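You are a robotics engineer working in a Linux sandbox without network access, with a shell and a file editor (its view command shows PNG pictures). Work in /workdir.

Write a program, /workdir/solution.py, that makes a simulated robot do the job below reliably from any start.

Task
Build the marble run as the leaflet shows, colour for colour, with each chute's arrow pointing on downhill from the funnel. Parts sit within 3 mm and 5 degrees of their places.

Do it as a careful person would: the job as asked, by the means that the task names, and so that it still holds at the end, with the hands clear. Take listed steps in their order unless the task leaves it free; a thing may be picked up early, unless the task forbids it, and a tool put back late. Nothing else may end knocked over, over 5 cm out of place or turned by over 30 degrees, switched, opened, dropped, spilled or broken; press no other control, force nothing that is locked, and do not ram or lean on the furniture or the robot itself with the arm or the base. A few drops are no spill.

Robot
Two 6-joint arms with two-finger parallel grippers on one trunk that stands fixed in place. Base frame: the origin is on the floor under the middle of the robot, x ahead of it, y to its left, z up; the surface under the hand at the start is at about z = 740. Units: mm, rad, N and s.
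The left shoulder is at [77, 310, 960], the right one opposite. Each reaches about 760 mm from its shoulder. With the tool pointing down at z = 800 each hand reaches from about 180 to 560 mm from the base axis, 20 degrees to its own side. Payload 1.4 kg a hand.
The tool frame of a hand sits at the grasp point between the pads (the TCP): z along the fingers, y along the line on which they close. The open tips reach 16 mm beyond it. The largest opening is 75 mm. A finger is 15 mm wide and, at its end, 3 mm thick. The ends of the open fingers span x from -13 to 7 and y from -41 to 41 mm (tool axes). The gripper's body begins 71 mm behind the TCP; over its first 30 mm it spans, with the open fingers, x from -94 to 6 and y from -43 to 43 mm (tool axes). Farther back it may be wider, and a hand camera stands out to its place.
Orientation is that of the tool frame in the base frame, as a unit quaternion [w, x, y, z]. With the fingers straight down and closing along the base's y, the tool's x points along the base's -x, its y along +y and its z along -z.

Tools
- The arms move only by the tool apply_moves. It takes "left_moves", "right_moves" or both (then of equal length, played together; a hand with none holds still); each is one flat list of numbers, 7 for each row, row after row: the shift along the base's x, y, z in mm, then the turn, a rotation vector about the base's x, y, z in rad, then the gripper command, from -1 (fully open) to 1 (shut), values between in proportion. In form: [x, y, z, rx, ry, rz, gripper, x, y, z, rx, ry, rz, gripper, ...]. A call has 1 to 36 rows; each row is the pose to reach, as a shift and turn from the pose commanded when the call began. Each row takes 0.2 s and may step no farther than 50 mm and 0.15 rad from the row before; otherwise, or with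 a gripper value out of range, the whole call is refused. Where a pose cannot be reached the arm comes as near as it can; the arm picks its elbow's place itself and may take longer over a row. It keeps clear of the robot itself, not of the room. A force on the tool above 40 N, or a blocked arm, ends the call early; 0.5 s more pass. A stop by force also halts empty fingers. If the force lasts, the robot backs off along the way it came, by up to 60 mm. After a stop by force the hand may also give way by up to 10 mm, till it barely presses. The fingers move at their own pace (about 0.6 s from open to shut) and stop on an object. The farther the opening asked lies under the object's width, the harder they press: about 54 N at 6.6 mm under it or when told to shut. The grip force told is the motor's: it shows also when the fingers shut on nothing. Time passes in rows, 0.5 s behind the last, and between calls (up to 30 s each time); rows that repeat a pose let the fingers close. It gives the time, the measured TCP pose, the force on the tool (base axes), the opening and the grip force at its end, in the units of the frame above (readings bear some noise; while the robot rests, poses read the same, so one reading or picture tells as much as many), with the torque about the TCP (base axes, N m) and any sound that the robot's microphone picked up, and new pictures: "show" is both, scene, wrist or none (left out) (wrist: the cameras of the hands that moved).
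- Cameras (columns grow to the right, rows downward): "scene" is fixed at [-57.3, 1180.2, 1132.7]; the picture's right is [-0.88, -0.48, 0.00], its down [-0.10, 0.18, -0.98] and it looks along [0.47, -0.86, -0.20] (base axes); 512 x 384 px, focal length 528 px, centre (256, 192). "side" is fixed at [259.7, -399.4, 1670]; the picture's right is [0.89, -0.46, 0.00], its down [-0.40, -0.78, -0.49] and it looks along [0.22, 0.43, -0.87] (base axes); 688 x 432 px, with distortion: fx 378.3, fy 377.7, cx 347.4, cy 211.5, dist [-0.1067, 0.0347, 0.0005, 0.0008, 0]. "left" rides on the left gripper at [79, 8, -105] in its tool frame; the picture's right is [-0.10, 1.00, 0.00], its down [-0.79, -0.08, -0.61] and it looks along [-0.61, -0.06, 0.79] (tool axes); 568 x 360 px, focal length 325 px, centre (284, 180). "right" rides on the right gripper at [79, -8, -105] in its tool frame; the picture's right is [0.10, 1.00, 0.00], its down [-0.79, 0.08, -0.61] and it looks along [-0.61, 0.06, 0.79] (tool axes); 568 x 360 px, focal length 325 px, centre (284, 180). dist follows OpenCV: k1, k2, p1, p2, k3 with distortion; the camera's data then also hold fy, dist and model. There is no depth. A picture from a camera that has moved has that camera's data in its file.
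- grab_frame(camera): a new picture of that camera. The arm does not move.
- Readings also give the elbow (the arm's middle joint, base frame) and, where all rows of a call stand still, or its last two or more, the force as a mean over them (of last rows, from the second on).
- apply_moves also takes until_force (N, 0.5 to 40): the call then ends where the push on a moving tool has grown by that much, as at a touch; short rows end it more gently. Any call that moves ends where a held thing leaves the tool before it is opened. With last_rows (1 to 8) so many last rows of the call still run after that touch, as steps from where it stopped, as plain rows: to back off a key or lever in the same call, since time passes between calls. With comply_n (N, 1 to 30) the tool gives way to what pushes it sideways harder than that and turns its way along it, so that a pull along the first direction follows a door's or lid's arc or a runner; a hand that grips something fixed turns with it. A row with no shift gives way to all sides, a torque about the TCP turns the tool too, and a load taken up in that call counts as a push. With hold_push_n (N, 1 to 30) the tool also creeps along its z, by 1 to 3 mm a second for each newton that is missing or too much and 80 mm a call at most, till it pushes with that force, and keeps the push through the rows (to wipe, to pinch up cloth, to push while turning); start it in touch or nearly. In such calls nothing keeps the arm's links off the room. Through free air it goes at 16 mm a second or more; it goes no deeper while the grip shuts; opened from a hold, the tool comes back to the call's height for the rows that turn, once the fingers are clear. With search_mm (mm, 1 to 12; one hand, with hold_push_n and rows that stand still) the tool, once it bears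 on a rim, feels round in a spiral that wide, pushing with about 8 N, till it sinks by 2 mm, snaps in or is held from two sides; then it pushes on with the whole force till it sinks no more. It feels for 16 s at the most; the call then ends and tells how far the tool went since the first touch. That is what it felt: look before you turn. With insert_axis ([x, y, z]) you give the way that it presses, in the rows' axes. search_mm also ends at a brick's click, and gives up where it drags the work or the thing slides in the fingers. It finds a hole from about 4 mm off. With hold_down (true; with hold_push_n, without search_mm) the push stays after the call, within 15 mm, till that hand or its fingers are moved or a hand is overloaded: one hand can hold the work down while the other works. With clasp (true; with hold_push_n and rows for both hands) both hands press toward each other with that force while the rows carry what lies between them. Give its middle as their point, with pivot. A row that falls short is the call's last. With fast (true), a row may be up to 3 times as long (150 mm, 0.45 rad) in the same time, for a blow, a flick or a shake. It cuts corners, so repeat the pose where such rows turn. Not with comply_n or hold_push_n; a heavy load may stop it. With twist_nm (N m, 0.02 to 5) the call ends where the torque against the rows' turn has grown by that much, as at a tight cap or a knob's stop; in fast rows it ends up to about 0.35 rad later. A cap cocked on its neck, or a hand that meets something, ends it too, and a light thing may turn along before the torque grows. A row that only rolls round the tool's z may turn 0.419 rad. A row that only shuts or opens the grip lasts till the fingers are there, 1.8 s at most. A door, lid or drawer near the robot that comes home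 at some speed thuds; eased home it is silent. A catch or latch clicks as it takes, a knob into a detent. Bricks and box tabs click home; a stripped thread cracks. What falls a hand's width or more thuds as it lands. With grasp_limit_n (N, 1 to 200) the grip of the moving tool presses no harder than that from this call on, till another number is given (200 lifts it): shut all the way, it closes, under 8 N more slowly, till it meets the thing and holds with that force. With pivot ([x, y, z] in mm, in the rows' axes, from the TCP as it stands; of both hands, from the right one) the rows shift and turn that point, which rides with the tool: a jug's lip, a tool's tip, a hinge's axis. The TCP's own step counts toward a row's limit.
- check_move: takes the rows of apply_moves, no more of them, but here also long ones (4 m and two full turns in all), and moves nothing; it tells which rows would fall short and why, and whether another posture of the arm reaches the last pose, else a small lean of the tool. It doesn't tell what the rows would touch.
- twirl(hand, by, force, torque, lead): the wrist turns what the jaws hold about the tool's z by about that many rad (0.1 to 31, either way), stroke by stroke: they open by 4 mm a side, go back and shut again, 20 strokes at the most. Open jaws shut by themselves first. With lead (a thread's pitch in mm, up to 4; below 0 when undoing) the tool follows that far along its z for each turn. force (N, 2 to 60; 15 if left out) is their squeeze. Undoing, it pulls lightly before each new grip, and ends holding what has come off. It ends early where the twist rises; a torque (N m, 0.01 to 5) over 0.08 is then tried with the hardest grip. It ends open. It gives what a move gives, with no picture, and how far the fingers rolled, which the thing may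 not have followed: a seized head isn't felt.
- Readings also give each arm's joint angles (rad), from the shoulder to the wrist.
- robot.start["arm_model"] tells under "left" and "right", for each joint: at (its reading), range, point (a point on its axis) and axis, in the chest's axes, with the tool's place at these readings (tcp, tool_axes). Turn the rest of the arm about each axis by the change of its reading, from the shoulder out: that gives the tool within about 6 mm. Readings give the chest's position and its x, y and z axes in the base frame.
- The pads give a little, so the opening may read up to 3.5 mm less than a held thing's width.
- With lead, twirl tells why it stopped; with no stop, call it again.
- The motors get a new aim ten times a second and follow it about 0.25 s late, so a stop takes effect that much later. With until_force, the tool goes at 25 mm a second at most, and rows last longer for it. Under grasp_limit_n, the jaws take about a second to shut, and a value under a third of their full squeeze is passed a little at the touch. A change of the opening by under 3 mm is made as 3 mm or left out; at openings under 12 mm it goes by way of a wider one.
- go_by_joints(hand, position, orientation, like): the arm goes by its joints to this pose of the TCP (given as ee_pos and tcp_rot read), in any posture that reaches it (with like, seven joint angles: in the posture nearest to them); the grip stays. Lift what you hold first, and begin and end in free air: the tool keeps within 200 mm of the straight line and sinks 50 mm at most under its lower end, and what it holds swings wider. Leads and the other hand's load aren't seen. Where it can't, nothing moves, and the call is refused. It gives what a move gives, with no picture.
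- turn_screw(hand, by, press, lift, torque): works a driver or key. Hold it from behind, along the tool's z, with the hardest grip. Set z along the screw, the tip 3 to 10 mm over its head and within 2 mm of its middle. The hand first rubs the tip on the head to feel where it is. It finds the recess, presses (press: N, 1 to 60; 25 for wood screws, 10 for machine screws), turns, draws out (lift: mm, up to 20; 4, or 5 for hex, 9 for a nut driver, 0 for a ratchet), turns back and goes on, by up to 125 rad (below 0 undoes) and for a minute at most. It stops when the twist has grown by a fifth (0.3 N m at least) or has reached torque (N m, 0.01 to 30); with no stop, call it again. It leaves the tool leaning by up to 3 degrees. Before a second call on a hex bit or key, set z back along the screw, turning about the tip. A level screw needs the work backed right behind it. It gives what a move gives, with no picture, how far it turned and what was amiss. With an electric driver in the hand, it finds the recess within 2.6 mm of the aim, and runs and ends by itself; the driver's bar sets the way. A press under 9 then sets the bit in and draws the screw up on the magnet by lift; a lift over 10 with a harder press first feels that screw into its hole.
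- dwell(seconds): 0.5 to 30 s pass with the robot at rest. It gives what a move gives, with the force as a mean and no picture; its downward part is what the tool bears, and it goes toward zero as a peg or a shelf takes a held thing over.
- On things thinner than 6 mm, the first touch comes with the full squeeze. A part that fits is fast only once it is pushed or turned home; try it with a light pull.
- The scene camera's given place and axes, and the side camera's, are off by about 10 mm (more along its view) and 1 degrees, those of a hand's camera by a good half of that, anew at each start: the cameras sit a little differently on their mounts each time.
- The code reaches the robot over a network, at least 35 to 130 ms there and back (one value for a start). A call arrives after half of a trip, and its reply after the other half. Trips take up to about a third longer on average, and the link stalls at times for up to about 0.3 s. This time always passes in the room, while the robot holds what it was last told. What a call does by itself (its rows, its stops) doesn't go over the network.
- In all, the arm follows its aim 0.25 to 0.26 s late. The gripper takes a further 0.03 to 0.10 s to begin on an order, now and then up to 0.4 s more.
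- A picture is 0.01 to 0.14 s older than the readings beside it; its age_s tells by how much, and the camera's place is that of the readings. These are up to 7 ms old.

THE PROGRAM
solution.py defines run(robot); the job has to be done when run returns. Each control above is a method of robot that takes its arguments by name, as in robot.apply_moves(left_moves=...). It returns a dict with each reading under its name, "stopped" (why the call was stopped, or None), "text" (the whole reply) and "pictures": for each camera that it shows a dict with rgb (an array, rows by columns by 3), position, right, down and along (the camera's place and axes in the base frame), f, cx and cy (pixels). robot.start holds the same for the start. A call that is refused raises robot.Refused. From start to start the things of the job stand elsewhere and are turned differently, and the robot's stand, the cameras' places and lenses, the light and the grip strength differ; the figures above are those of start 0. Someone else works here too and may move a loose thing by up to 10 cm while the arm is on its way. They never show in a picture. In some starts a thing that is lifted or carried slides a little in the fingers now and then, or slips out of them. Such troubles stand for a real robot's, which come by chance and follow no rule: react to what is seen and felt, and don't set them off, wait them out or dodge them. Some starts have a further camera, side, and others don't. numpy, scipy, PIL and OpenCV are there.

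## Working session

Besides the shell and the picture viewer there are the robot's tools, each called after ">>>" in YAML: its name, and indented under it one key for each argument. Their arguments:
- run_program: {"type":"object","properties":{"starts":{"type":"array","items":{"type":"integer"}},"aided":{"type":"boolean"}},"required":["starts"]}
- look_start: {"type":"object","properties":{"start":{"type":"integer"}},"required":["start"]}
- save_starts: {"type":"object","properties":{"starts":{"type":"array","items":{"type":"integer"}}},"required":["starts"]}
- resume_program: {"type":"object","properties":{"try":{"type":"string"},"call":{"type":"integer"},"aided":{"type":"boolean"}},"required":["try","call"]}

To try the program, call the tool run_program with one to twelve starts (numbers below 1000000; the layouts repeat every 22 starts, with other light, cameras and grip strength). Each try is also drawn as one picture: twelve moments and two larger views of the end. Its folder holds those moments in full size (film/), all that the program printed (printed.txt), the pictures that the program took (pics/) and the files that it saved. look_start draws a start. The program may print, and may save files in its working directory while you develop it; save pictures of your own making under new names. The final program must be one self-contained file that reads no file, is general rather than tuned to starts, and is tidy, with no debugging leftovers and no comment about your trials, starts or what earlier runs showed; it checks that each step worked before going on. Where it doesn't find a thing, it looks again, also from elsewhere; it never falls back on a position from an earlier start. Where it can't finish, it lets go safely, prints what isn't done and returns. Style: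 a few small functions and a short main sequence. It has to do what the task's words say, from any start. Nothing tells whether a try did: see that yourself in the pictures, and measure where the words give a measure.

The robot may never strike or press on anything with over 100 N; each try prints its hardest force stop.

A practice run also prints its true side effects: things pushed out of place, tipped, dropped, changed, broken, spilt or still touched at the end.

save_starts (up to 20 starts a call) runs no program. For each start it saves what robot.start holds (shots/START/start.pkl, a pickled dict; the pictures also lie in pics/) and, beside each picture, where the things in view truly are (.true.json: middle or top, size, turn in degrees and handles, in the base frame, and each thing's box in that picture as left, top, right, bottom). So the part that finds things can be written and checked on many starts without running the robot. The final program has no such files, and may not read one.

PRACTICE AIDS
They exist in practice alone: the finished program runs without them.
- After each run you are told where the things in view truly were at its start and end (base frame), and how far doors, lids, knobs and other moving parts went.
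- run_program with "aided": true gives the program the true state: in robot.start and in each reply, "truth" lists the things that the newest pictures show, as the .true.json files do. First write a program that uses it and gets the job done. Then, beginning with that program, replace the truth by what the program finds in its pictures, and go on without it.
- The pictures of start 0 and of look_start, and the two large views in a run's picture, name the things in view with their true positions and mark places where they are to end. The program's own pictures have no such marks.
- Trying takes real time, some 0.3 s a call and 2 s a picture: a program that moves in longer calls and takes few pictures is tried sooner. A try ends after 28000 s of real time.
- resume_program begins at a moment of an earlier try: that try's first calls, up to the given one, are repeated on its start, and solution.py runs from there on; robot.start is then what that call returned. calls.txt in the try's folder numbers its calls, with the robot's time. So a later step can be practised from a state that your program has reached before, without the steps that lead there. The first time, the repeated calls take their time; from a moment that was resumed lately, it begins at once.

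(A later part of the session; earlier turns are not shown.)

View /workdir/tmp/a.png

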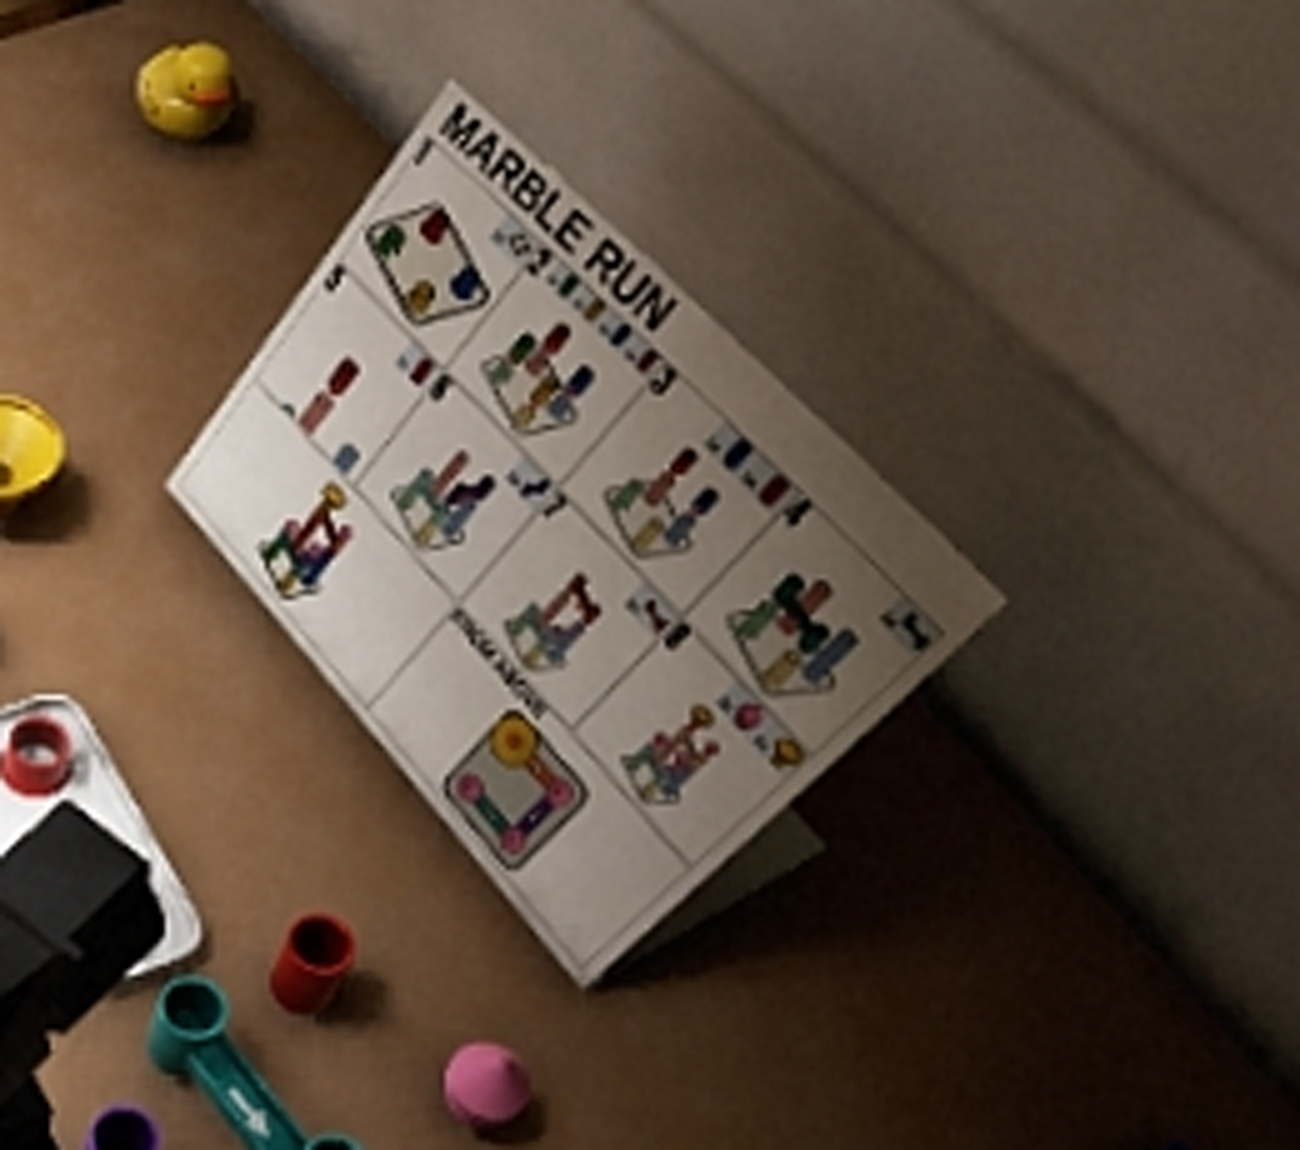

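View /workdir/tmp/b.png

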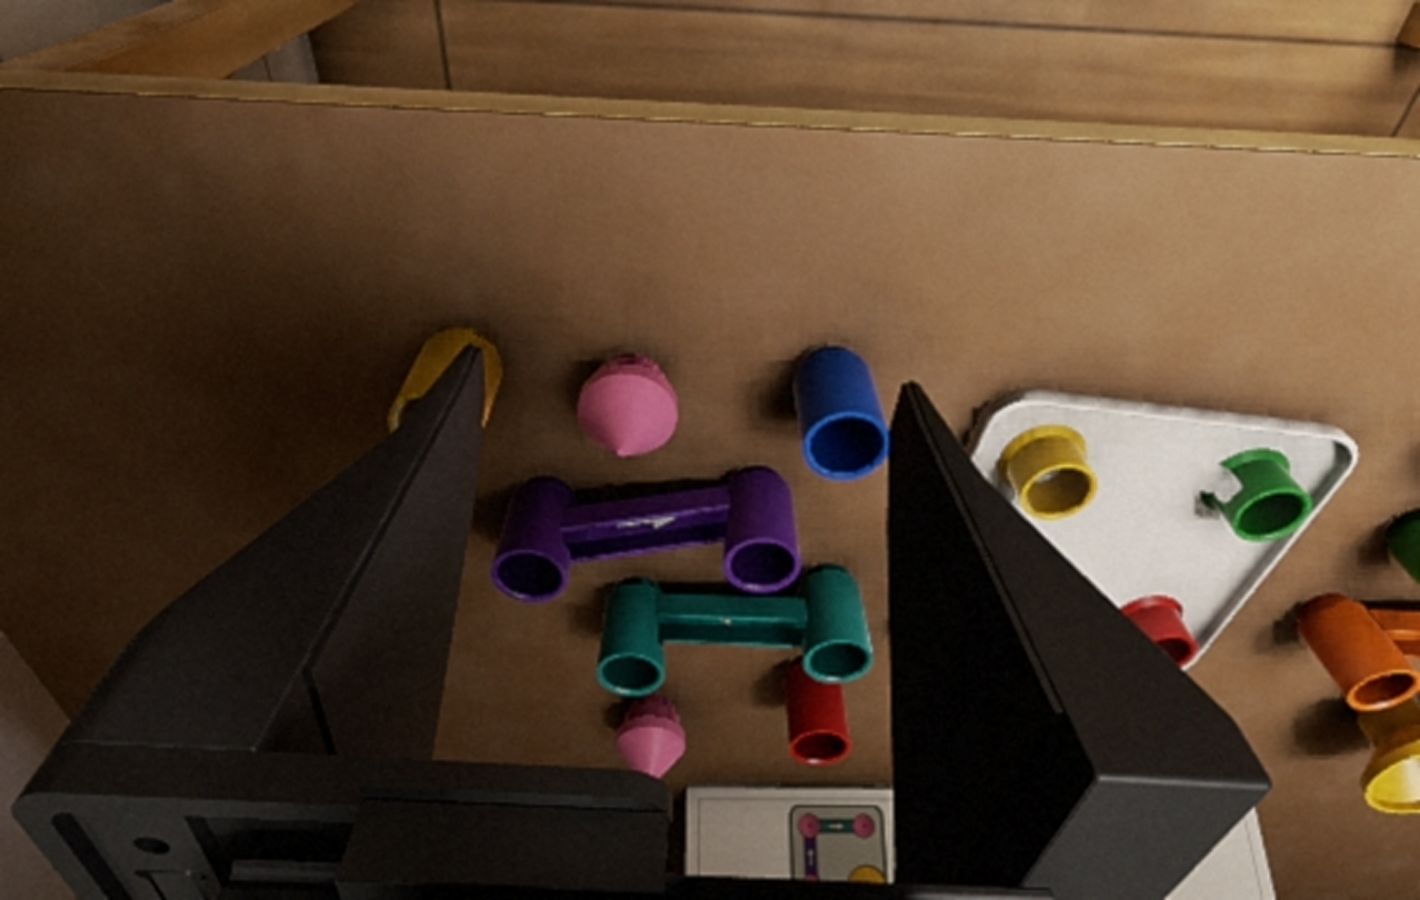

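```bash
cd /workdir; python3 -c "
import pickle, cv2, numpy as np
for k in range(2):
  ims=[]
  for i in range(k*12,k*12+12):
    s=pickle.load(open(f'shots/{i}/start.pkl','rb'))
    a=s['pictures']['side']['rgb'].copy()
    a=cv2.resize(a,(688,432))
    cv2.putText(a,str(i),(5,20),0,0.7,(255,255,255),2)
    ims.append(a)
  m=np.vstack([np.hstack(ims[r*3:r*3+3]) for r in range(4)])
  cv2.imwrite(f'tmp/side{k}.png',m[:,:,::-1])
for i in range(40):
    s=pickle.load(open(f'shots/{i}/start.pkl','rb'))
    print(i,[(k,v['rgb'].shape[:2],v['f'],np.round(v['position']).tolist()) for k,v in s['pictures'].items() if k in ('scene','side')], s['pictures']['left']['f'],s['pictures']['left']['rgb'].shape, s['pictures']['right']['f'], s['chest position'])
"
```

```text
0 [('scene', (384, 512), 527.5, [-57.0, 1180.0, 1133.0]), ('side', (432, 688), 378.3, [260.0, -399.0, 1670.0])] 324.8 (360, 568, 3) 324.8 [-0.0, -0.2, 959.9]
1 [('scene', (384, 512), 459.5, [660.0, 918.0, 1201.0]), ('side', (432, 688), 533.4, [-135.0, -453.0, 1848.0])] 324.8 (360, 568, 3) 324.8 [0.1, 0.1, 960.0]
2 [('scene', (384, 512), 527.5, [506.0, 1301.0, 1341.0]), ('side', (432, 688), 475.4, [-100.0, -351.0, 1646.0])] 324.8 (360, 568, 3) 324.8 [0.2, -0.1, 960.1]
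3 [('scene', (384, 512), 527.5, [399.0, 947.0, 1068.0]), ('side', (432, 688), 421.6, [430.0, 627.0, 1664.0])] 324.8 (360, 568, 3) 324.8 [-0.2, 0.1, 960.0]
4 [('scene', (384, 512), 488.6, [430.0, 978.0, 1127.0]), ('side', (432, 688), 533.4, [740.0, 1358.0, 1976.0])] 324.8 (360, 568, 3) 324.8 [-0.1, 0.1, 959.8]
5 [('scene', (384, 512), 527.5, [-606.0, 1312.0, 1360.0]), ('side', (432, 688), 375.0, [378.0, -540.0, 1717.0])] 324.8 (360, 568, 3) 324.8 [0.1, -0.2, 959.9]
6 [('scene', (384, 512), 527.5, [-337.0, 1480.0, 1254.0]), ('side', (432, 688), 533.4, [1053.0, 1036.0, 1515.0])] 324.8 (360, 568, 3) 324.8 [0.0, 0.0, 960.0]
7 [('scene', (384, 512), 527.5, [222.0, 923.0, 1114.0]), ('side', (432, 688), 533.4, [1011.0, 1061.0, 1528.0])] 324.8 (360, 568, 3) 324.8 [-0.2, 0.0, 959.9]
8 [('scene', (384, 512), 412.4, [1029.0, 771.0, 1289.0]), ('side', (432, 688), 472.8, [349.0, -342.0, 1825.0])] 324.8 (360, 568, 3) 324.8 [0.0, -0.1, 960.0]
9 [('scene', (384, 512), 465.3, [475.0, 1003.0, 1103.0]), ('side', (432, 688), 533.4, [463.0, 1022.0, 1792.0])] 324.8 (360, 568, 3) 324.8 [-0.1, 0.0, 960.0]
10 [('scene', (384, 512), 526.4, [-96.0, 769.0, 1103.0]), ('side', (432, 688), 502.8, [258.0, 589.0, 1650.0])] 324.8 (360, 568, 3) 324.8 [-0.2, 0.1, 959.9]
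11 [('scene', (384, 512), 527.5, [-500.0, 1949.0, 1370.0]), ('side', (432, 688), 496.6, [260.0, 650.0, 1599.0])] 324.8 (360, 568, 3) 324.8 [0.0, -0.1, 960.0]
12 [('scene', (384, 512), 460.4, [362.0, 885.0, 1240.0]), ('side', (432, 688), 533.4, [84.0, -519.0, 1623.0])] 324.8 (360, 568, 3) 324.8 [-0.1, -0.0, 959.9]
13 [('scene', (384, 512), 527.5, [567.0, 915.0, 1187.0]), ('side', (432, 688), 369.0, [392.0, 99.0, 1842.0])] 324.8 (360, 568, 3) 324.8 [-0.2, -0.1, 960.0]
14 [('scene', (384, 512), 527.5, [-173.0, 1054.0, 1203.0]), ('side', (432, 688), 479.4, [747.0, 797.0, 1369.0])] 324.8 (360, 568, 3) 324.8 [0.0, -0.2, 959.9]
15 [('scene', (384, 512), 459.4, [844.0, 754.0, 1204.0]), ('side', (432, 688), 509.3, [106.0, 402.0, 1634.0])] 324.8 (360, 568, 3) 324.8 [-0.2, -0.0, 960.0]
16 [('scene', (384, 512), 527.5, [-415.0, 1380.0, 1217.0]), ('side', (432, 688), 533.4, [444.0, 1079.0, 1636.0])] 324.8 (360, 568, 3) 324.8 [-0.1, 0.1, 959.9]
17 [('scene', (384, 512), 527.5, [455.0, 980.0, 1123.0]), ('side', (432, 688), 373.6, [44.0, -403.0, 1679.0])] 324.8 (360, 568, 3) 324.8 [0.2, -0.0, 960.1]
18 [('scene', (384, 512), 527.5, [836.0, 1149.0, 1312.0]), ('side', (432, 688), 533.4, [174.0, 439.0, 1662.0])] 324.8 (360, 568, 3) 324.8 [-0.0, 0.0, 960.1]
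19 [('scene', (384, 512), 497.6, [616.0, 994.0, 1138.0]), ('side', (432, 688), 533.4, [12.0, -517.0, 1951.0])] 324.8 (360, 568, 3) 324.8 [-0.2, 0.1, 960.0]
20 [('scene', (384, 512), 513.6, [391.0, 884.0, 1276.0]), ('side', (432, 688), 533.4, [234.0, 1232.0, 2088.0])] 324.8 (360, 568, 3) 324.8 [0.1, -0.1, 960.0]
21 [('scene', (384, 512), 527.5, [-352.0, 1408.0, 1333.0]), ('side', (432, 688), 503.5, [262.0, 541.0, 1668.0])] 324.8 (360, 568, 3) 324.8 [-0.0, -0.0, 960.0]
22 [('scene', (384, 512), 527.4, [332.0, 908.0, 1250.0]), ('side', (432, 688), 533.4, [1047.0, 1183.0, 2052.0])] 324.8 (360, 568, 3) 324.8 [-0.2, -0.0, 960.0]
23 [('scene', (384, 512), 519.4, [333.0, 900.0, 1148.0]), ('side', (432, 688), 533.4, [-23.0, 1114.0, 2063.0])] 324.8 (360, 568, 3) 324.8 [-0.0, -0.0, 959.9]
24 [('scene', (384, 512), 410.5, [469.0, 992.0, 1117.0]), ('side', (432, 688), 533.4, [420.0, 1402.0, 1994.0])] 324.8 (360, 568, 3) 324.8 [-0.0, -0.1, 960.0]
25 [('scene', (384, 512), 527.5, [428.0, 952.0, 1067.0]), ('side', (432, 688), 482.8, [262.0, 494.0, 1675.0])] 324.8 (360, 568, 3) 324.8 [-0.1, -0.3, 960.0]
26 [('scene', (384, 512), 527.5, [-288.0, 1544.0, 1194.0]), ('side', (432, 688), 452.6, [415.0, 687.0, 1658.0])] 324.8 (360, 568, 3) 324.8 [-0.2, -0.1, 959.9]
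27 [('scene', (384, 512), 479.8, [729.0, 940.0, 1199.0]), ('side', (432, 688), 490.2, [93.0, 396.0, 1723.0])] 324.8 (360, 568, 3) 324.8 [-0.0, -0.2, 959.9]
28 [('scene', (384, 512), 527.5, [-29.0, 758.0, 1128.0]), ('side', (432, 688), 349.0, [137.0, -505.0, 1707.0])] 324.8 (360, 568, 3) 324.8 [-0.0, -0.1, 960.0]
29 [('scene', (384, 512), 527.5, [-45.0, 800.0, 1217.0]), ('side', (432, 688), 375.9, [65.0, -443.0, 1682.0])] 324.8 (360, 568, 3) 324.8 [0.1, -0.1, 960.1]
30 [('scene', (384, 512), 527.5, [-322.0, 2070.0, 1240.0]), ('side', (432, 688), 481.0, [853.0, 617.0, 1570.0])] 324.8 (360, 568, 3) 324.8 [0.1, -0.1, 959.9]
31 [('scene', (384, 512), 488.1, [409.0, 997.0, 1103.0]), ('side', (432, 688), 533.4, [507.0, 989.0, 1827.0])] 324.8 (360, 568, 3) 324.8 [-0.1, 0.1, 960.0]
32 [('scene', (384, 512), 527.5, [493.0, 941.0, 1274.0]), ('side', (432, 688), 416.0, [350.0, 382.0, 1770.0])] 324.8 (360, 568, 3) 324.8 [0.0, 0.0, 960.0]
33 [('scene', (384, 512), 527.5, [473.0, 876.0, 1278.0]), ('side', (432, 688), 533.4, [-90.0, 1169.0, 2016.0])] 324.8 (360, 568, 3) 324.8 [0.1, 0.2, 959.9]
34 [('scene', (384, 512), 527.5, [392.0, 1264.0, 1309.0]), ('side', (432, 688), 488.3, [412.0, 688.0, 1585.0])] 324.8 (360, 568, 3) 324.8 [0.1, -0.1, 960.1]
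35 [('scene', (384, 512), 527.5, [66.0, 1204.0, 1124.0]), ('side', (432, 688), 464.0, [379.0, 625.0, 1620.0])] 324.8 (360, 568, 3) 324.8 [0.2, -0.1, 959.9]
36 [('scene', (384, 512), 484.0, [302.0, 891.0, 1157.0]), ('side', (432, 688), 406.0, [875.0, 587.0, 1550.0])] 324.8 (360, 568, 3) 324.8 [0.1, -0.1, 960.0]
37 [('scene', (384, 512), 460.1, [842.0, 750.0, 1218.0]), ('side', (432, 688), 420.3, [120.0, 436.0, 1620.0])] 324.8 (360, 568, 3) 324.8 [-0.1, 0.1, 959.9]
38 [('scene', (384, 512), 527.5, [-458.0, 1347.0, 1300.0]), ('side', (432, 688), 469.1, [589.0, 827.0, 1394.0])] 324.8 (360, 568, 3) 324.8 [-0.0, -0.0, 960.0]
39 [('scene', (384, 512), 511.9, [614.0, 913.0, 1248.0]), ('side', (432, 688), 533.4, [-54.0, 1134.0, 2101.0])] 324.8 (360, 568, 3) 324.8 [-0.0, 0.1, 960.0]
```

View /workdir/tmp/side0.png

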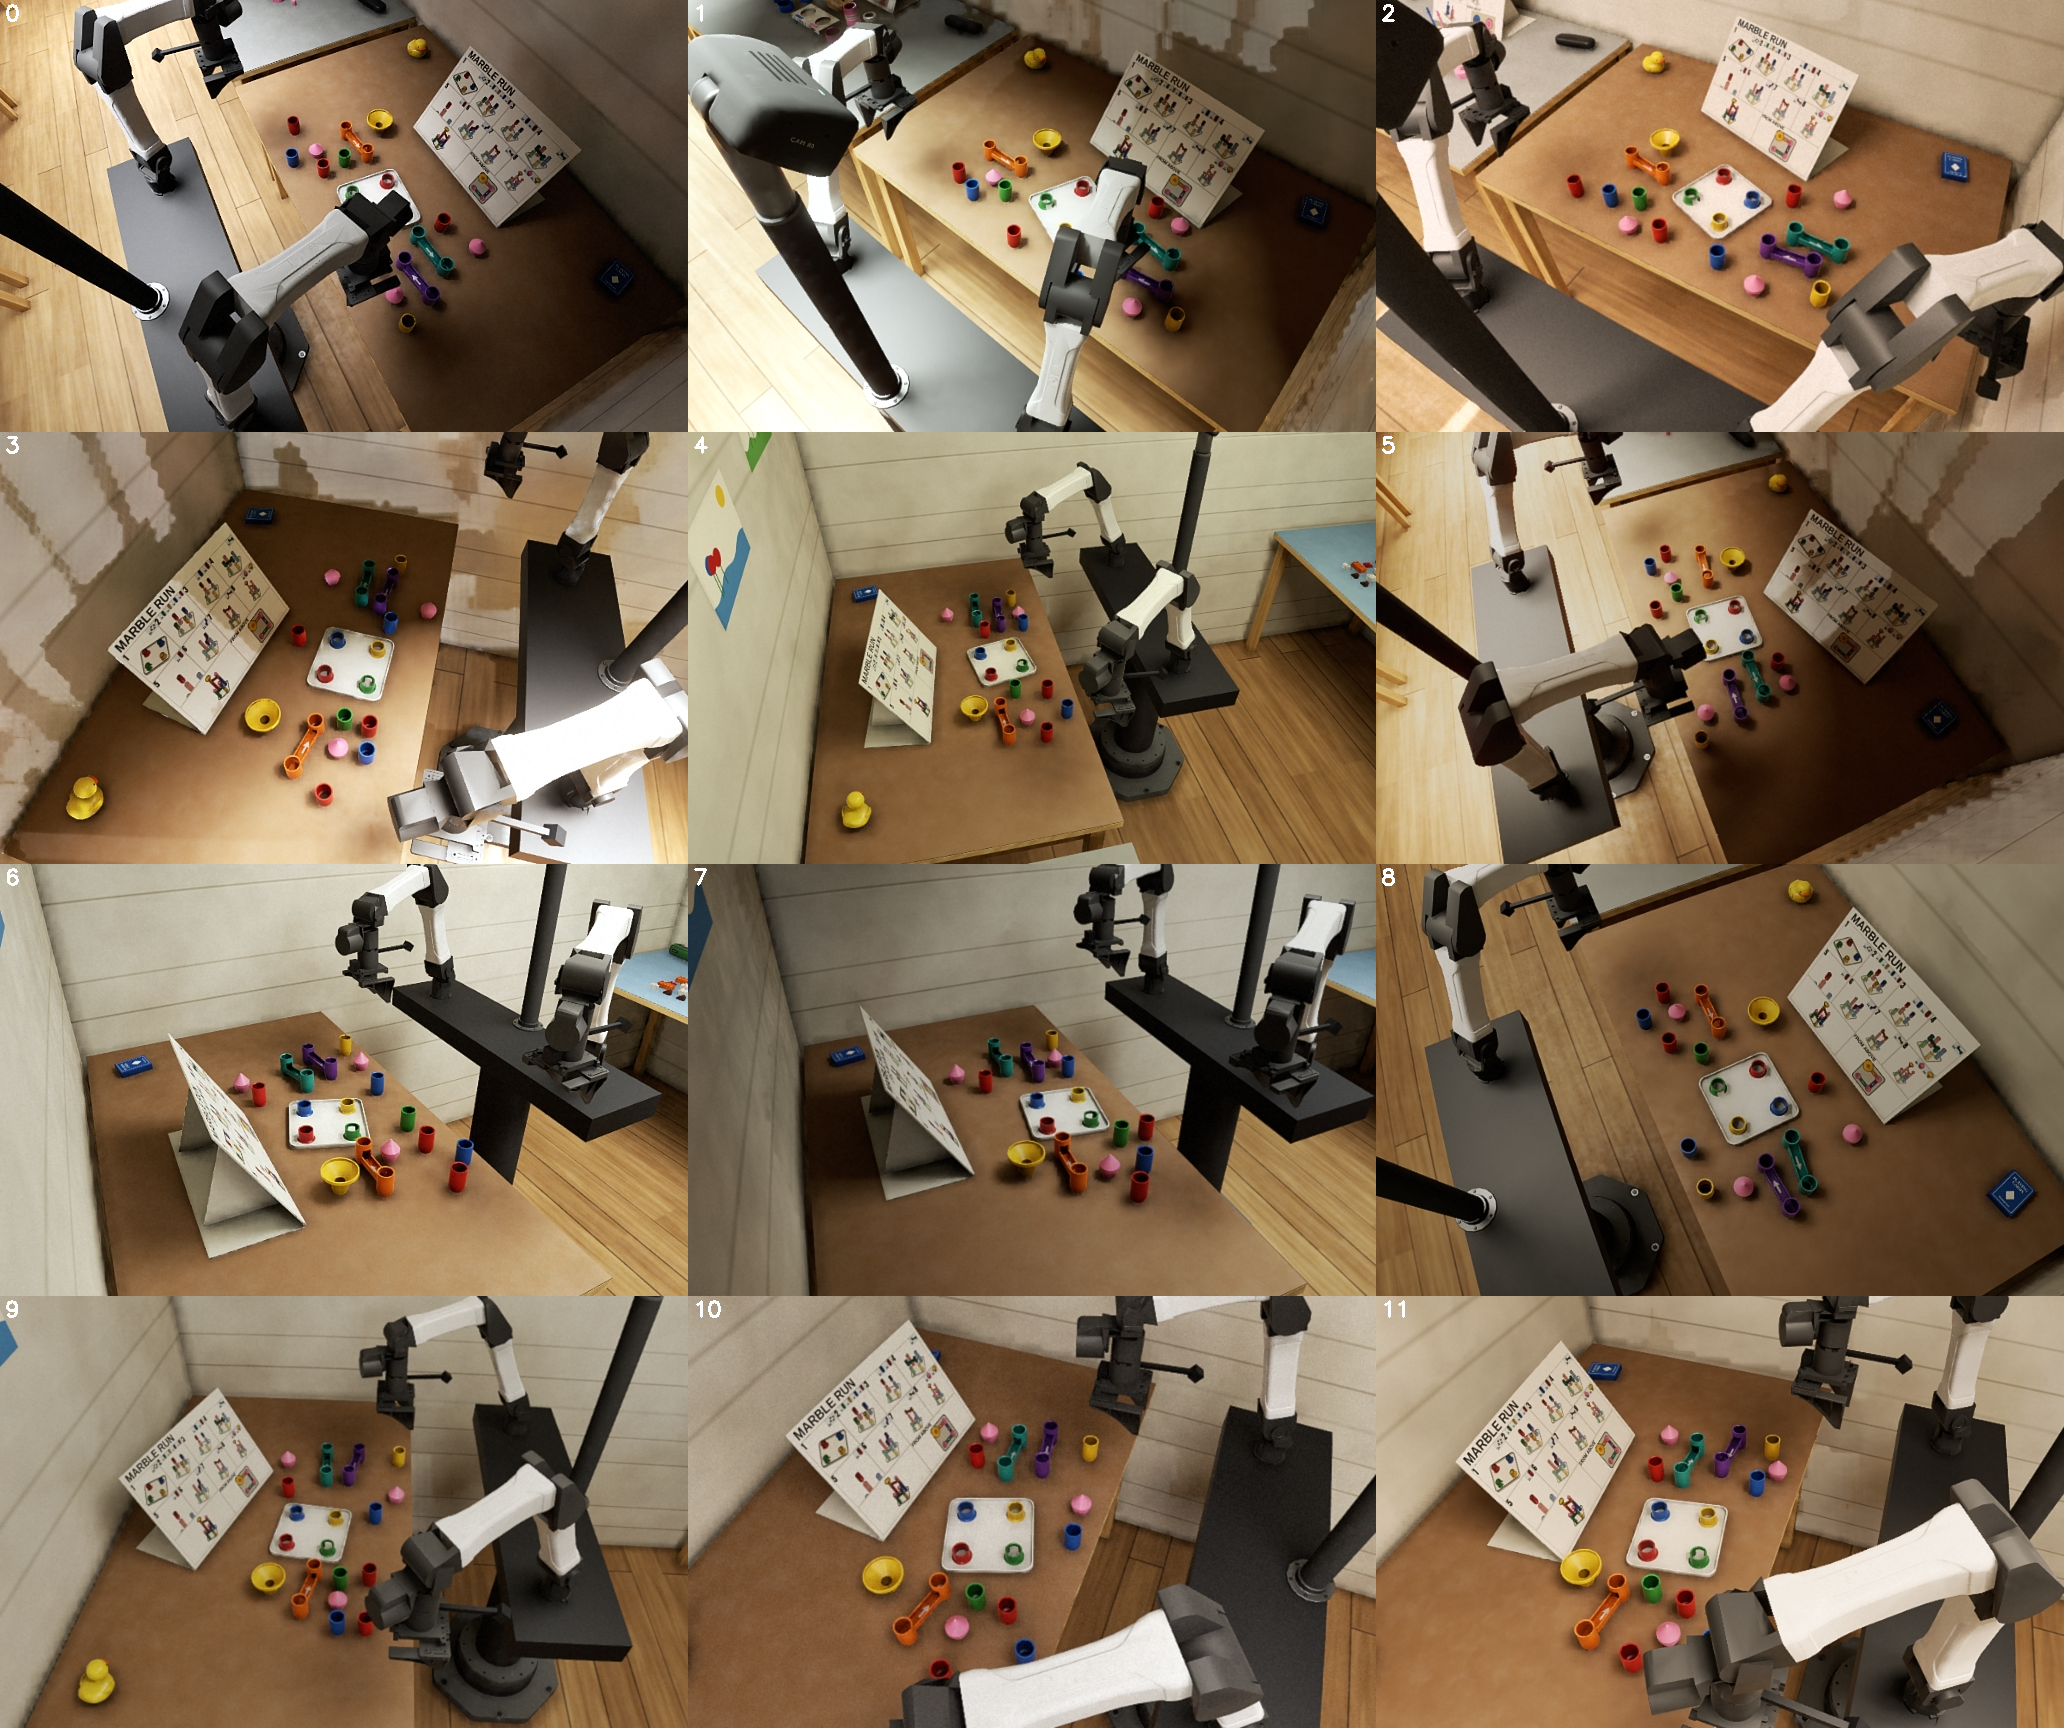

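```bash
cd /workdir; cat > dev/kin.py <<'E'
import numpy as np, pickle
from scipy.spatial.transform import Rotation as Rot
def rot(v): return Rot.from_rotvec(v).as_matrix()
def rvec(R): return Rot.from_matrix(R).as_rotvec()
J=[0,1,3,4,5,6]
class Kin:
    def __init__(s,start,hand):
        m=start['arm_model'][hand]
        s.at=np.array(m['at'])[J]; s.lim=np.array(m['range'])[J]
        s.pt=np.array(m['point'])[J]+start['chest position']; s.ax=np.array(m['axis'])[J]
        s.ax/=np.linalg.norm(s.ax,axis=1)[:,None]
        s.tcp=np.array(m['tcp'])+start['chest position']; s.R=Rot.from_matrix(np.array(m['tool_axes']).T).as_matrix()
    def fk(s,q):
        R=np.eye(3); t=np.zeros(3); pts=[]; axs=[]
        for p,a,d in zip(s.pt,s.ax,q-s.at):
            pts.append(R@p+t); axs.append(R@a)
            Ri=rot(a*d); t=t+R@(p-Ri@p); R=R@Ri
        return R@s.tcp+t, R@s.R, np.array(pts), np.array(axs)
    def ik(s,p,R,q=None):
        q=s.at.copy() if q is None else q.copy()
        for i in range(60):
            pp,RR,pts,axs=s.fk(q)
            e=np.r_[p-pp,200*rvec(R@RR.T)]
            if np.linalg.norm(e)<0.01: break
            Jm=np.vstack([np.cross(axs,pp-pts).T,200*axs.T])
            dq=np.linalg.solve(Jm.T@Jm+25*np.eye(6),Jm.T@e)
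            dq*=min(1,0.4/np.abs(dq).max())
            q=np.clip(q+dq,s.lim[:,0],s.lim[:,1])
        return q,np.linalg.norm(e)
def aim(head,pitch,roll=0):
    return rot([0,0,head])@rot([0,-pitch,0])@np.diag([-1.,1,-1])@rot([0,0,roll])
if __name__=='__main__':
    st=pickle.load(open('shots/0/start.pkl','rb'))
    np.set_printoptions(precision=2,suppress=True)
    for h in ('left','right'):
        k=Kin(st,h)
        p,R,pts,axs=k.fk(np.array([0,0,np.pi/2,np.pi/2,np.pi/2,0]))
        print(p,R,pts,axs,sep='\n')
    k=Kin(st,'left')
    for z in (790,860,920,990):
        row=[]
        for th in (0,20,30,40,45,50,55,60,65,70,80):
            r=400;q=None
            while True:
                q,e=k.ik(np.array([60+r+2,300,z]),aim(0,np.radians(th)),q)
                if e>0.5 and r>560: break
                if e>0.5 and th<20: break
                r+=2
            row.append((th,r))
        print(z,row)
E
python3 dev/kin.py
```

```text
[ 281.01  299.76 1043.64]
[[-1.  0.  0.]
 [ 0.  1. -0.]
 [-0. -0. -1.]]
[[  60.    299.8   919.  ]
 [  80.02  299.77  959.9 ]
 [  79.94  299.78 1223.94]
 [ 324.99  299.72 1283.98]
 [ 364.47  299.79 1209.93]
 [ 325.04  299.82 1174.67]]
[[ 0.  0. -1.]
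 [ 0.  1.  0.]
 [ 0.  1.  0.]
 [ 0.  1.  0.]
 [ 1. -0.  0.]
 [-0.  0.  1.]]
[ 281.   -300.19 1043.64]
[[-1.  0.  0.]
 [ 0.  1. -0.]
 [-0. -0. -1.]]
[[  60.   -300.2   919.  ]
 [  79.95 -300.19  959.9 ]
 [  80.07 -300.19 1223.92]
 [ 325.01 -300.14 1283.92]
 [ 364.54 -300.21 1209.87]
 [ 324.99 -300.19 1174.62]]
[[ 0.  0.  1.]
 [ 0.  1.  0.]
 [ 0.  1. -0.]
 [ 0.  1. -0.]
 [-1.  0.  0.]
 [-0. -0. -1.]]
790 [(0, 488), (20, 572), (30, 614), (40, 656), (45, 674), (50, 692), (55, 708), (60, 722), (65, 734), (70, 744), (80, 758)]
860 [(0, 470), (20, 562), (30, 602), (40, 644), (45, 664), (50, 684), (55, 702), (60, 718), (65, 734), (70, 746), (80, 764)]
920 [(0, 440), (20, 562), (30, 582), (40, 628), (45, 650), (50, 670), (55, 690), (60, 708), (65, 726), (70, 740), (80, 762)]
990 [(0, 400), (20, 562), (30, 562), (40, 596), (45, 620), (50, 644), (55, 666), (60, 686), (65, 706), (70, 724), (80, 752)]
```

```bash
cd /workdir; cat > dev/explib.py <<'E'
import pickle, time
class Rec:
    def __init__(s,robot):
        s.r=robot; s.log=[('start',{},robot.start)]; s.last=robot.start
    def call(s,name,tag='',**kw):
        out=getattr(s.r,name)(**kw); s.log.append((name+':'+tag,kw,out))
        if 'left_ee_pos' in out: s.last=out
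        return out
    def save(s): pickle.dump(s.log,open('log.pkl','wb'))
    def pose(s,h):
        q=s.last[h+'_tcp_rot']
        return np.array(s.last[h+'_ee_pos']),Rot.from_quat([q[1],q[2],q[3],q[0]]).as_matrix()
    def shift(s,h,d,r=(0,0,0),g=-1,step=40,hold=0,tag='',**kw):
        d=np.array(d,float); r=np.array(r,float)
        n=max(1,int(np.ceil(max(np.linalg.norm(d)/step,np.linalg.norm(r)/0.13))))
        rows=[]
        for i in range(1,n+1+hold):
            f=min(1,i/n); rows+=list(d*f)+list(r*f)+[g]
        return s.call('apply_moves',tag,**{h+'_moves':[float(v) for v in rows]},**kw)
    def goto(s,h,p,R,g=-1,**kw):
        p0,R0=s.pose(h)
        out=s.shift(h,np.array(p)-p0,rvec(R@R0.T),g,**kw)
        p1,R1=s.pose(h)
        print(h,'goto',np.round(p),'err',np.round(p1-p,1),np.round(np.degrees(rvec(R1@R.T)),1),'F',out[h+'_wrist_force'],out['stopped'],'t',out['time'])
        return out
D=np.radians
E
cat > dev/e1.py <<'E'
def run(robot):
    r=Rec(robot)
    import os; print(os.getcwd(), os.listdir('.'))
    try:
        r.goto('right',[600,-120,1060],aim(D(20),D(35)),show='both')
        print(r.last['text'])
        r.goto('right',[700,-60,1020],aim(D(10),D(50)),show='wrist')
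        r.goto('right',[720,-30,930],aim(D(10),D(60)),show='wrist')
        r.goto('right',[560,-120,1000],aim(D(20),D(20)),show='wrist')
        r.goto('right',[500,-200,900],aim(D(10),D(10)),show='wrist')
        r.goto('right',[560,-190,850],aim(D(10),D(30)),show='wrist')
        r.goto('right',[470,-215,830],aim(D(10),D(40)),show='both')
        r.goto('right',[400,-200,830],aim(D(10),D(50)),show='both')
        r.goto('right',[400,-300,960],aim(D(0),D(10)),show='none')
        r.goto('left',[500,350,1000],aim(D(0),D(20)),show='wrist')
        r.goto('left',[700,80,1000],aim(D(-10),D(55)),show='wrist')
        r.goto('left',[680,285,880],aim(D(0),D(50)),show='both')
        r.goto('left',[690,285,850],aim(D(0),D(55)),show='both')
        r.goto('left',[600,250,850],aim(D(0),D(35)),show='both')
        r.goto('left',[560,80,850],aim(D(-25),D(35)),show='both')
        r.goto('left',[540,90,820],aim(D(-25),D(30)),show='both')
        r.goto('left',[450,80,900],aim(D(-25),D(10)),show='both')
    finally:
        r.save()
E
cat > dev/mk.sh <<'E'
#!/bin/bash
cd /workdir; (sed '/^if __name__/,$d' dev/kin.py; cat dev/explib.py dev/$1.py) > solution.py
E
chmod +x dev/mk.sh; dev/mk.sh e1
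```

```text
(no output)
```

>>> run_program:
  starts: [0]
  aided: true

```text
start 0: the program ran to its end; ended at 24 s after 17 calls; force stops 0; side effects: none; picture: runs/003_start0/film.png
truly, at the start (base frame, mm): marble run base middle [574.0, 42.0, 755.0], turned -95.0 degrees; red column middle [483.0, 208.0, 769.0], turned -56.0 degrees; red column middle [692.0, -102.0, 769.0], turned -77.0 degrees; red column middle [470.0, 402.0, 769.0], turned -125.0 degrees; blue column middle [470.0, -121.0, 769.0], turned -103.0 degrees; blue column middle [417.0, 285.0, 769.0], turned -98.0 degrees; yellow column middle [468.0, -290.0, 769.0], turned -98.0 degrees; green column middle [554.0, 213.0, 769.0], turned -90.0 degrees; orange chute middle [615.0, 252.0, 769.0], turned -82.0 degrees; purple chute middle [548.0, -204.0, 769.0], turned 96.0 degrees; teal chute middle [619.0, -158.0, 769.0], turned -82.0 degrees; yellow funnel middle [713.0, 284.0, 768.0], turned -110.0 degrees; pink turret middle [478.0, -214.0, 768.0], turned -77.0 degrees; pink turret middle [493.0, 284.0, 768.0], turned -65.0 degrees; pink turret middle [740.0, -203.0, 768.0], turned -61.0 degrees
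truly, at the end (base frame, mm): marble run base middle [574.0, 42.0, 755.0], turned -95.0 degrees; red column middle [483.0, 208.0, 769.0], turned -56.0 degrees; red column middle [692.0, -102.0, 769.0], turned -77.0 degrees; red column middle [470.0, 402.0, 769.0], turned -125.0 degrees; blue column middle [470.0, -121.0, 769.0], turned -103.0 degrees; blue column middle [417.0, 285.0, 769.0], turned -98.0 degrees; yellow column middle [468.0, -290.0, 769.0], turned -98.0 degrees; green column middle [554.0, 213.0, 769.0], turned -90.0 degrees; orange chute middle [615.0, 252.0, 769.0], turned -82.0 degrees; purple chute middle [548.0, -204.0, 769.0], turned 96.0 degrees; teal chute middle [619.0, -158.0, 769.0], turned -82.0 degrees; yellow funnel middle [713.0, 284.0, 768.0], turned -110.0 degrees; pink turret middle [478.0, -214.0, 768.0], turned -77.0 degrees; pink turret middle [493.0, 284.0, 768.0], turned -65.0 degrees; pink turret middle [740.0, -203.0, 768.0], turned -61.0 degrees
 -0.6, -1.2] None t 2.0
time: 2.0
left_ee_pos: [273.7, 449.3, 991.3]
left_tcp_rot: [-0.005, -0.003, 1.0, 0.005]
left_wrist_force: [0.4, 0.0, -0.1]
left_ft_torque: [0.0, 0.0, 0.01]
left_finger_gap: 75.0
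left_grasp_force: 0.1
left_joint angles: [-0.518, 0.101, 0.0, 1.677, 1.367, 1.585, -0.513]
left_elbow: [101.0, 323.1, 1222.8]
right_ee_pos: [539.0, -137.1, 1037.3]
right_tcp_rot: [0.238, -0.122, 0.962, 0.045]
right_wrist_force: [-1.9, -0.6, -1.2]
right_ft_torque: [0.04, -0.15, -0.08]
right_finger_gap: 75.0
right_grasp_force: 0.1
right_joint angles: [0.323, 0.866, 0.0, 0.361, 1.424, 1.578, 0.072]
right_elbow: [270.0, -229.9, 1131.1]
right hand out of reach, approached as far as the arm can: row 7 (row 7: the arm can't take that pose from this posture; short by 36.0 mm and 0.087 rad)
right joints allow a turn about the tool's z of: [1.92, -2.094]
chest position: [-0.0, -0.2, 959.9]
chest axes: [[1.0, 0.0, 0.0], [0.0, 1.0, 0.0], [0.0, 0.0, 1.0]]
right goto [ 700  -60 1020] err [-160.9  -76.4   16. ] [-3.3 22.   5.1] F [-0.1, -1.0, 0.7] None t 2.7
right goto [720 -30 930] err [-41.5 -22.3  23. ] [-1.5  7.3  1.4] F [-6.5, -4.1, 0.8] None t 4.3
right goto [ 560 -120 1000] err [ 99.3  59.  -59.3] [  6.8 -25.9  -7.5] F [11.2, 4.9, -0.7] None t 5.2
right goto [ 500 -200  900] err [2.4 1.8 6.4] [-0.2 -0.8 -0.3] F [4.7, 0.8, -0.9] None t 6.9
right goto [ 560 -190  850] err [-4.4  0.5  1.1] [0.2 1.1 0.4] F [-1.4, -1.1, -0.6] None t 8.2
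right goto [ 470 -215  830] err [ 1.7 -1.5  3. ] [ 0.4 -0.3  0.1] F [7.3, 2.8, -1.3] None t 9.4
right goto [ 400 -200  830] err [ 2.8 -4.   1.3] [-0.3 -0.4  0.3] F [6.8, 0.3, -1.8] None t 10.3
right goto [ 400 -300  960] err [-2.5  2.3  2.9] [-0.2 -1.3 -0.5] F [-8.3, 1.4, -4.2] None t 12.1
left goto [ 500  350 1000] err [-3.6  2.7  1.9] [ 0.2  0.4 -0.1] F [-12.2, 0.4, -6.6] None t 14.1
left goto [ 700   80 1000] err [-25.   34.9   3.7] [-0.   3.6  0.8] F [2.4, -0.1, 0.5] None t 16.5
left goto [680 285 880] err [ 1.8 -0.5  3.9] [0.1 0.1 1.1] F [2.6, -1.0, 2.7] None t 18.3
left goto [690 285 850] err [-0.7 -2.8 -2.8] [-0.3  0.3 -0.2] F [9.0, -1.1, -0.1] None t 19.2
left goto [600 250 850] err [  1.2   4.3 -12.5] [ 0.1  0.3 -0.9] F [11.9, -0.3, -2.1] None t 20.3
left goto [560  80 850] err [-0.2  2.6  9.1] [-0.  -0.6  1.3] F [4.4, -2.1, -0.2] None t 22.1
left goto [540  90 820] err [ 3.7 -3.5  7.9] [-0.5 -0.9 -0.1] F [1.2, -1.0, 2.0] None t 23.1
left goto [450  80 900] err [ -7.3   3.4 -22.9] [ 0.9  2.6 -0.7] F [5.5, -2.7, -3.0] None t 24.3
```

```bash
cd /workdir; ls -R runs/003_start0 | head -90; cat runs/003_start0/printed.txt | head -5; cat runs/003_start0/calls.txt
```

```text
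runs/003_start0:
calls.txt
film
film.png
log.pkl
pics
printed.txt
solution.py

runs/003_start0/film:
00_0s.png
01_2s.png
02_8s.png
03_9s.png
04_10s.png
05_17s.png
06_19s.png
07_20s.png
08_22s.png
09_23s.png
10_24s.png
11_24s.png

runs/003_start0/pics:
000_left.json
000_left.png
000_right.json
000_right.png
000_scene.json
000_scene.png
000_side.json
000_side.png
001_right.json
001_right.png
001_scene.json
001_scene.png
002_right.json
002_right.png
003_right.json
003_right.png
004_right.json
004_right.png
005_right.json
005_right.png
006_right.json
006_right.png
008_right.json
008_right.png
008_scene.json
008_scene.png
009_right.json
009_right.png
009_scene.json
009_scene.png
011_left.json
011_left.png
012_left.json
012_left.png
014_left.json
014_left.png
014_scene.json
014_scene.png
015_left.json
015_left.png
015_scene.json
015_scene.png
016_left.json
016_left.png
016_scene.json
016_scene.png
017_left.json
017_left.png
017_scene.json
017_scene.png
018_left.json
018_left.png
018_scene.json
018_scene.png
019_left.json
019_left.png
019_scene.json
019_scene.png
/workdir/runs/003_start0 ['.link', 'solution.py', 'printed.txt', 'pics']
right goto [ 600 -120 1060] err [-61.  -17.1 -22.7] [-0.5  7.2 -5. ] F [-1.9, -0.6, -1.2] None t 2.0
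time: 2.0
left_ee_pos: [273.7, 449.3, 991.3]
left_tcp_rot: [-0.005, -0.003, 1.0, 0.005]
1 2.0 s apply_moves
2 2.7 s apply_moves
3 4.3 s apply_moves
4 5.2 s apply_moves
5 6.9 s apply_moves
6 8.2 s apply_moves
7 9.4 s apply_moves
8 10.3 s apply_moves
9 12.1 s apply_moves
10 14.1 s apply_moves
11 16.5 s apply_moves
12 18.3 s apply_moves
13 19.2 s apply_moves
14 20.3 s apply_moves
15 22.1 s apply_moves
16 23.1 s apply_moves
17 24.3 s apply_moves
```

View /workdir/runs/003_start0/film.png

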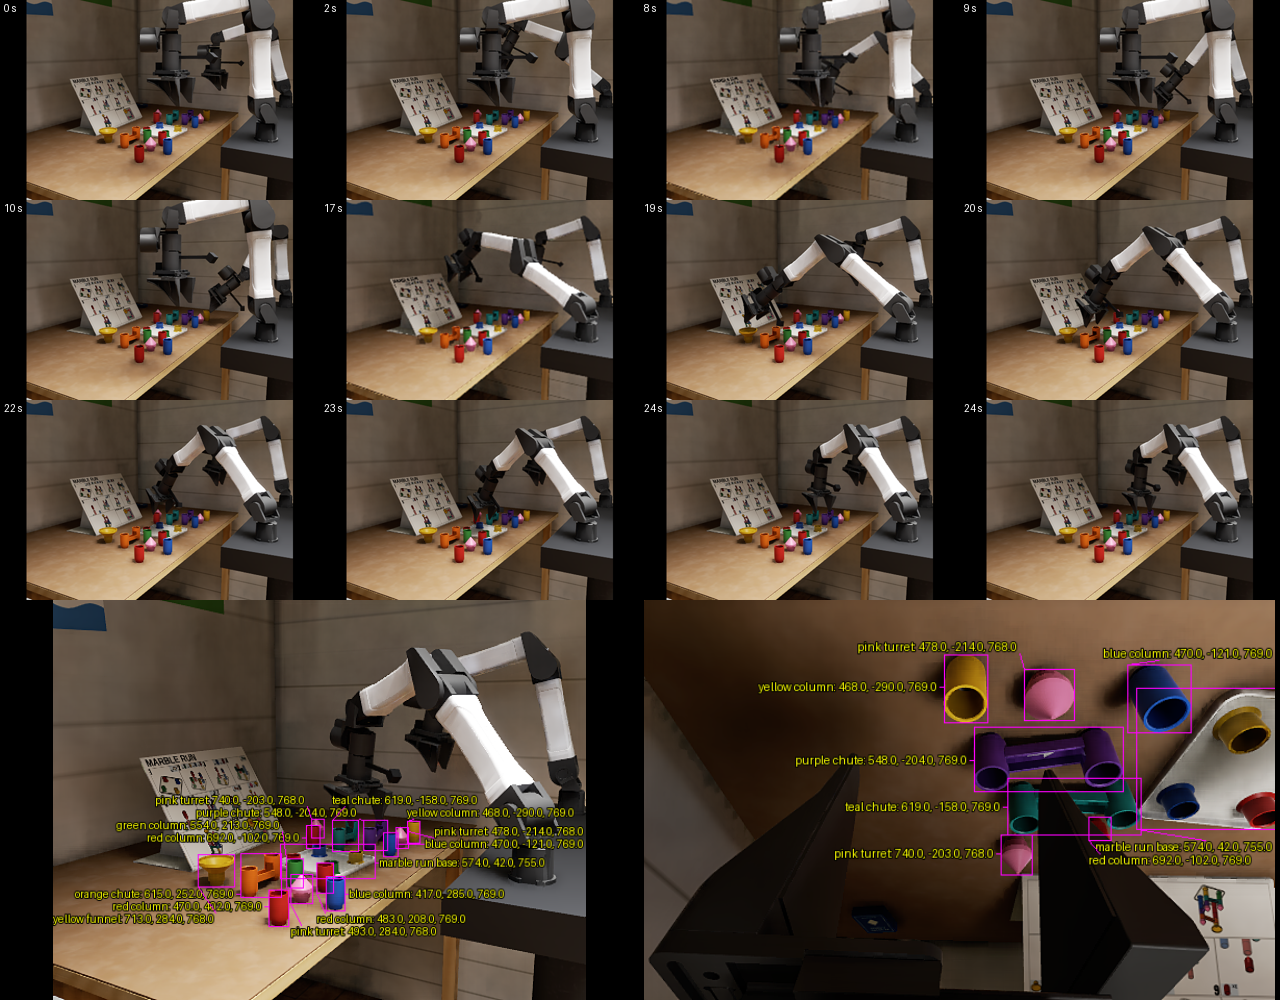

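```bash
cd /workdir; cat > dev/mont.py <<'E'
import sys, cv2, numpy as np, os
def mont(ims,cols,out):
    h=max(i.shape[0] for i in ims); w=max(i.shape[1] for i in ims)
    ims=[cv2.copyMakeBorder(i,0,h-i.shape[0],0,w-i.shape[1],0) for i in ims]
    while len(ims)%cols: ims.append(np.zeros_like(ims[0]))
    cv2.imwrite(out,np.vstack([np.hstack(ims[i:i+cols]) for i in range(0,len(ims),cols)]))
if __name__=='__main__':
    out,cols,sc=sys.argv[1],int(sys.argv[2]),float(sys.argv[3])
    ims=[]
    for f in sys.argv[4:]:
        a=cv2.imread(f)
        if 'left' in f or 'right' in f: a=a[::-1,::-1]
        a=cv2.resize(a,None,fx=sc,fy=sc,interpolation=cv2.INTER_CUBIC)
        cv2.putText(a,os.path.basename(f)[:-4],(3,14),0,0.5,(255,255,255),1)
        ims.append(a)
    mont(ims,cols,out)
E
cd runs/003_start0/pics; python3 /workdir/dev/mont.py /workdir/tmp/a.png 3 1.1 00[1-9]_right.png 01*_left.png
```

```text
(no output)
```

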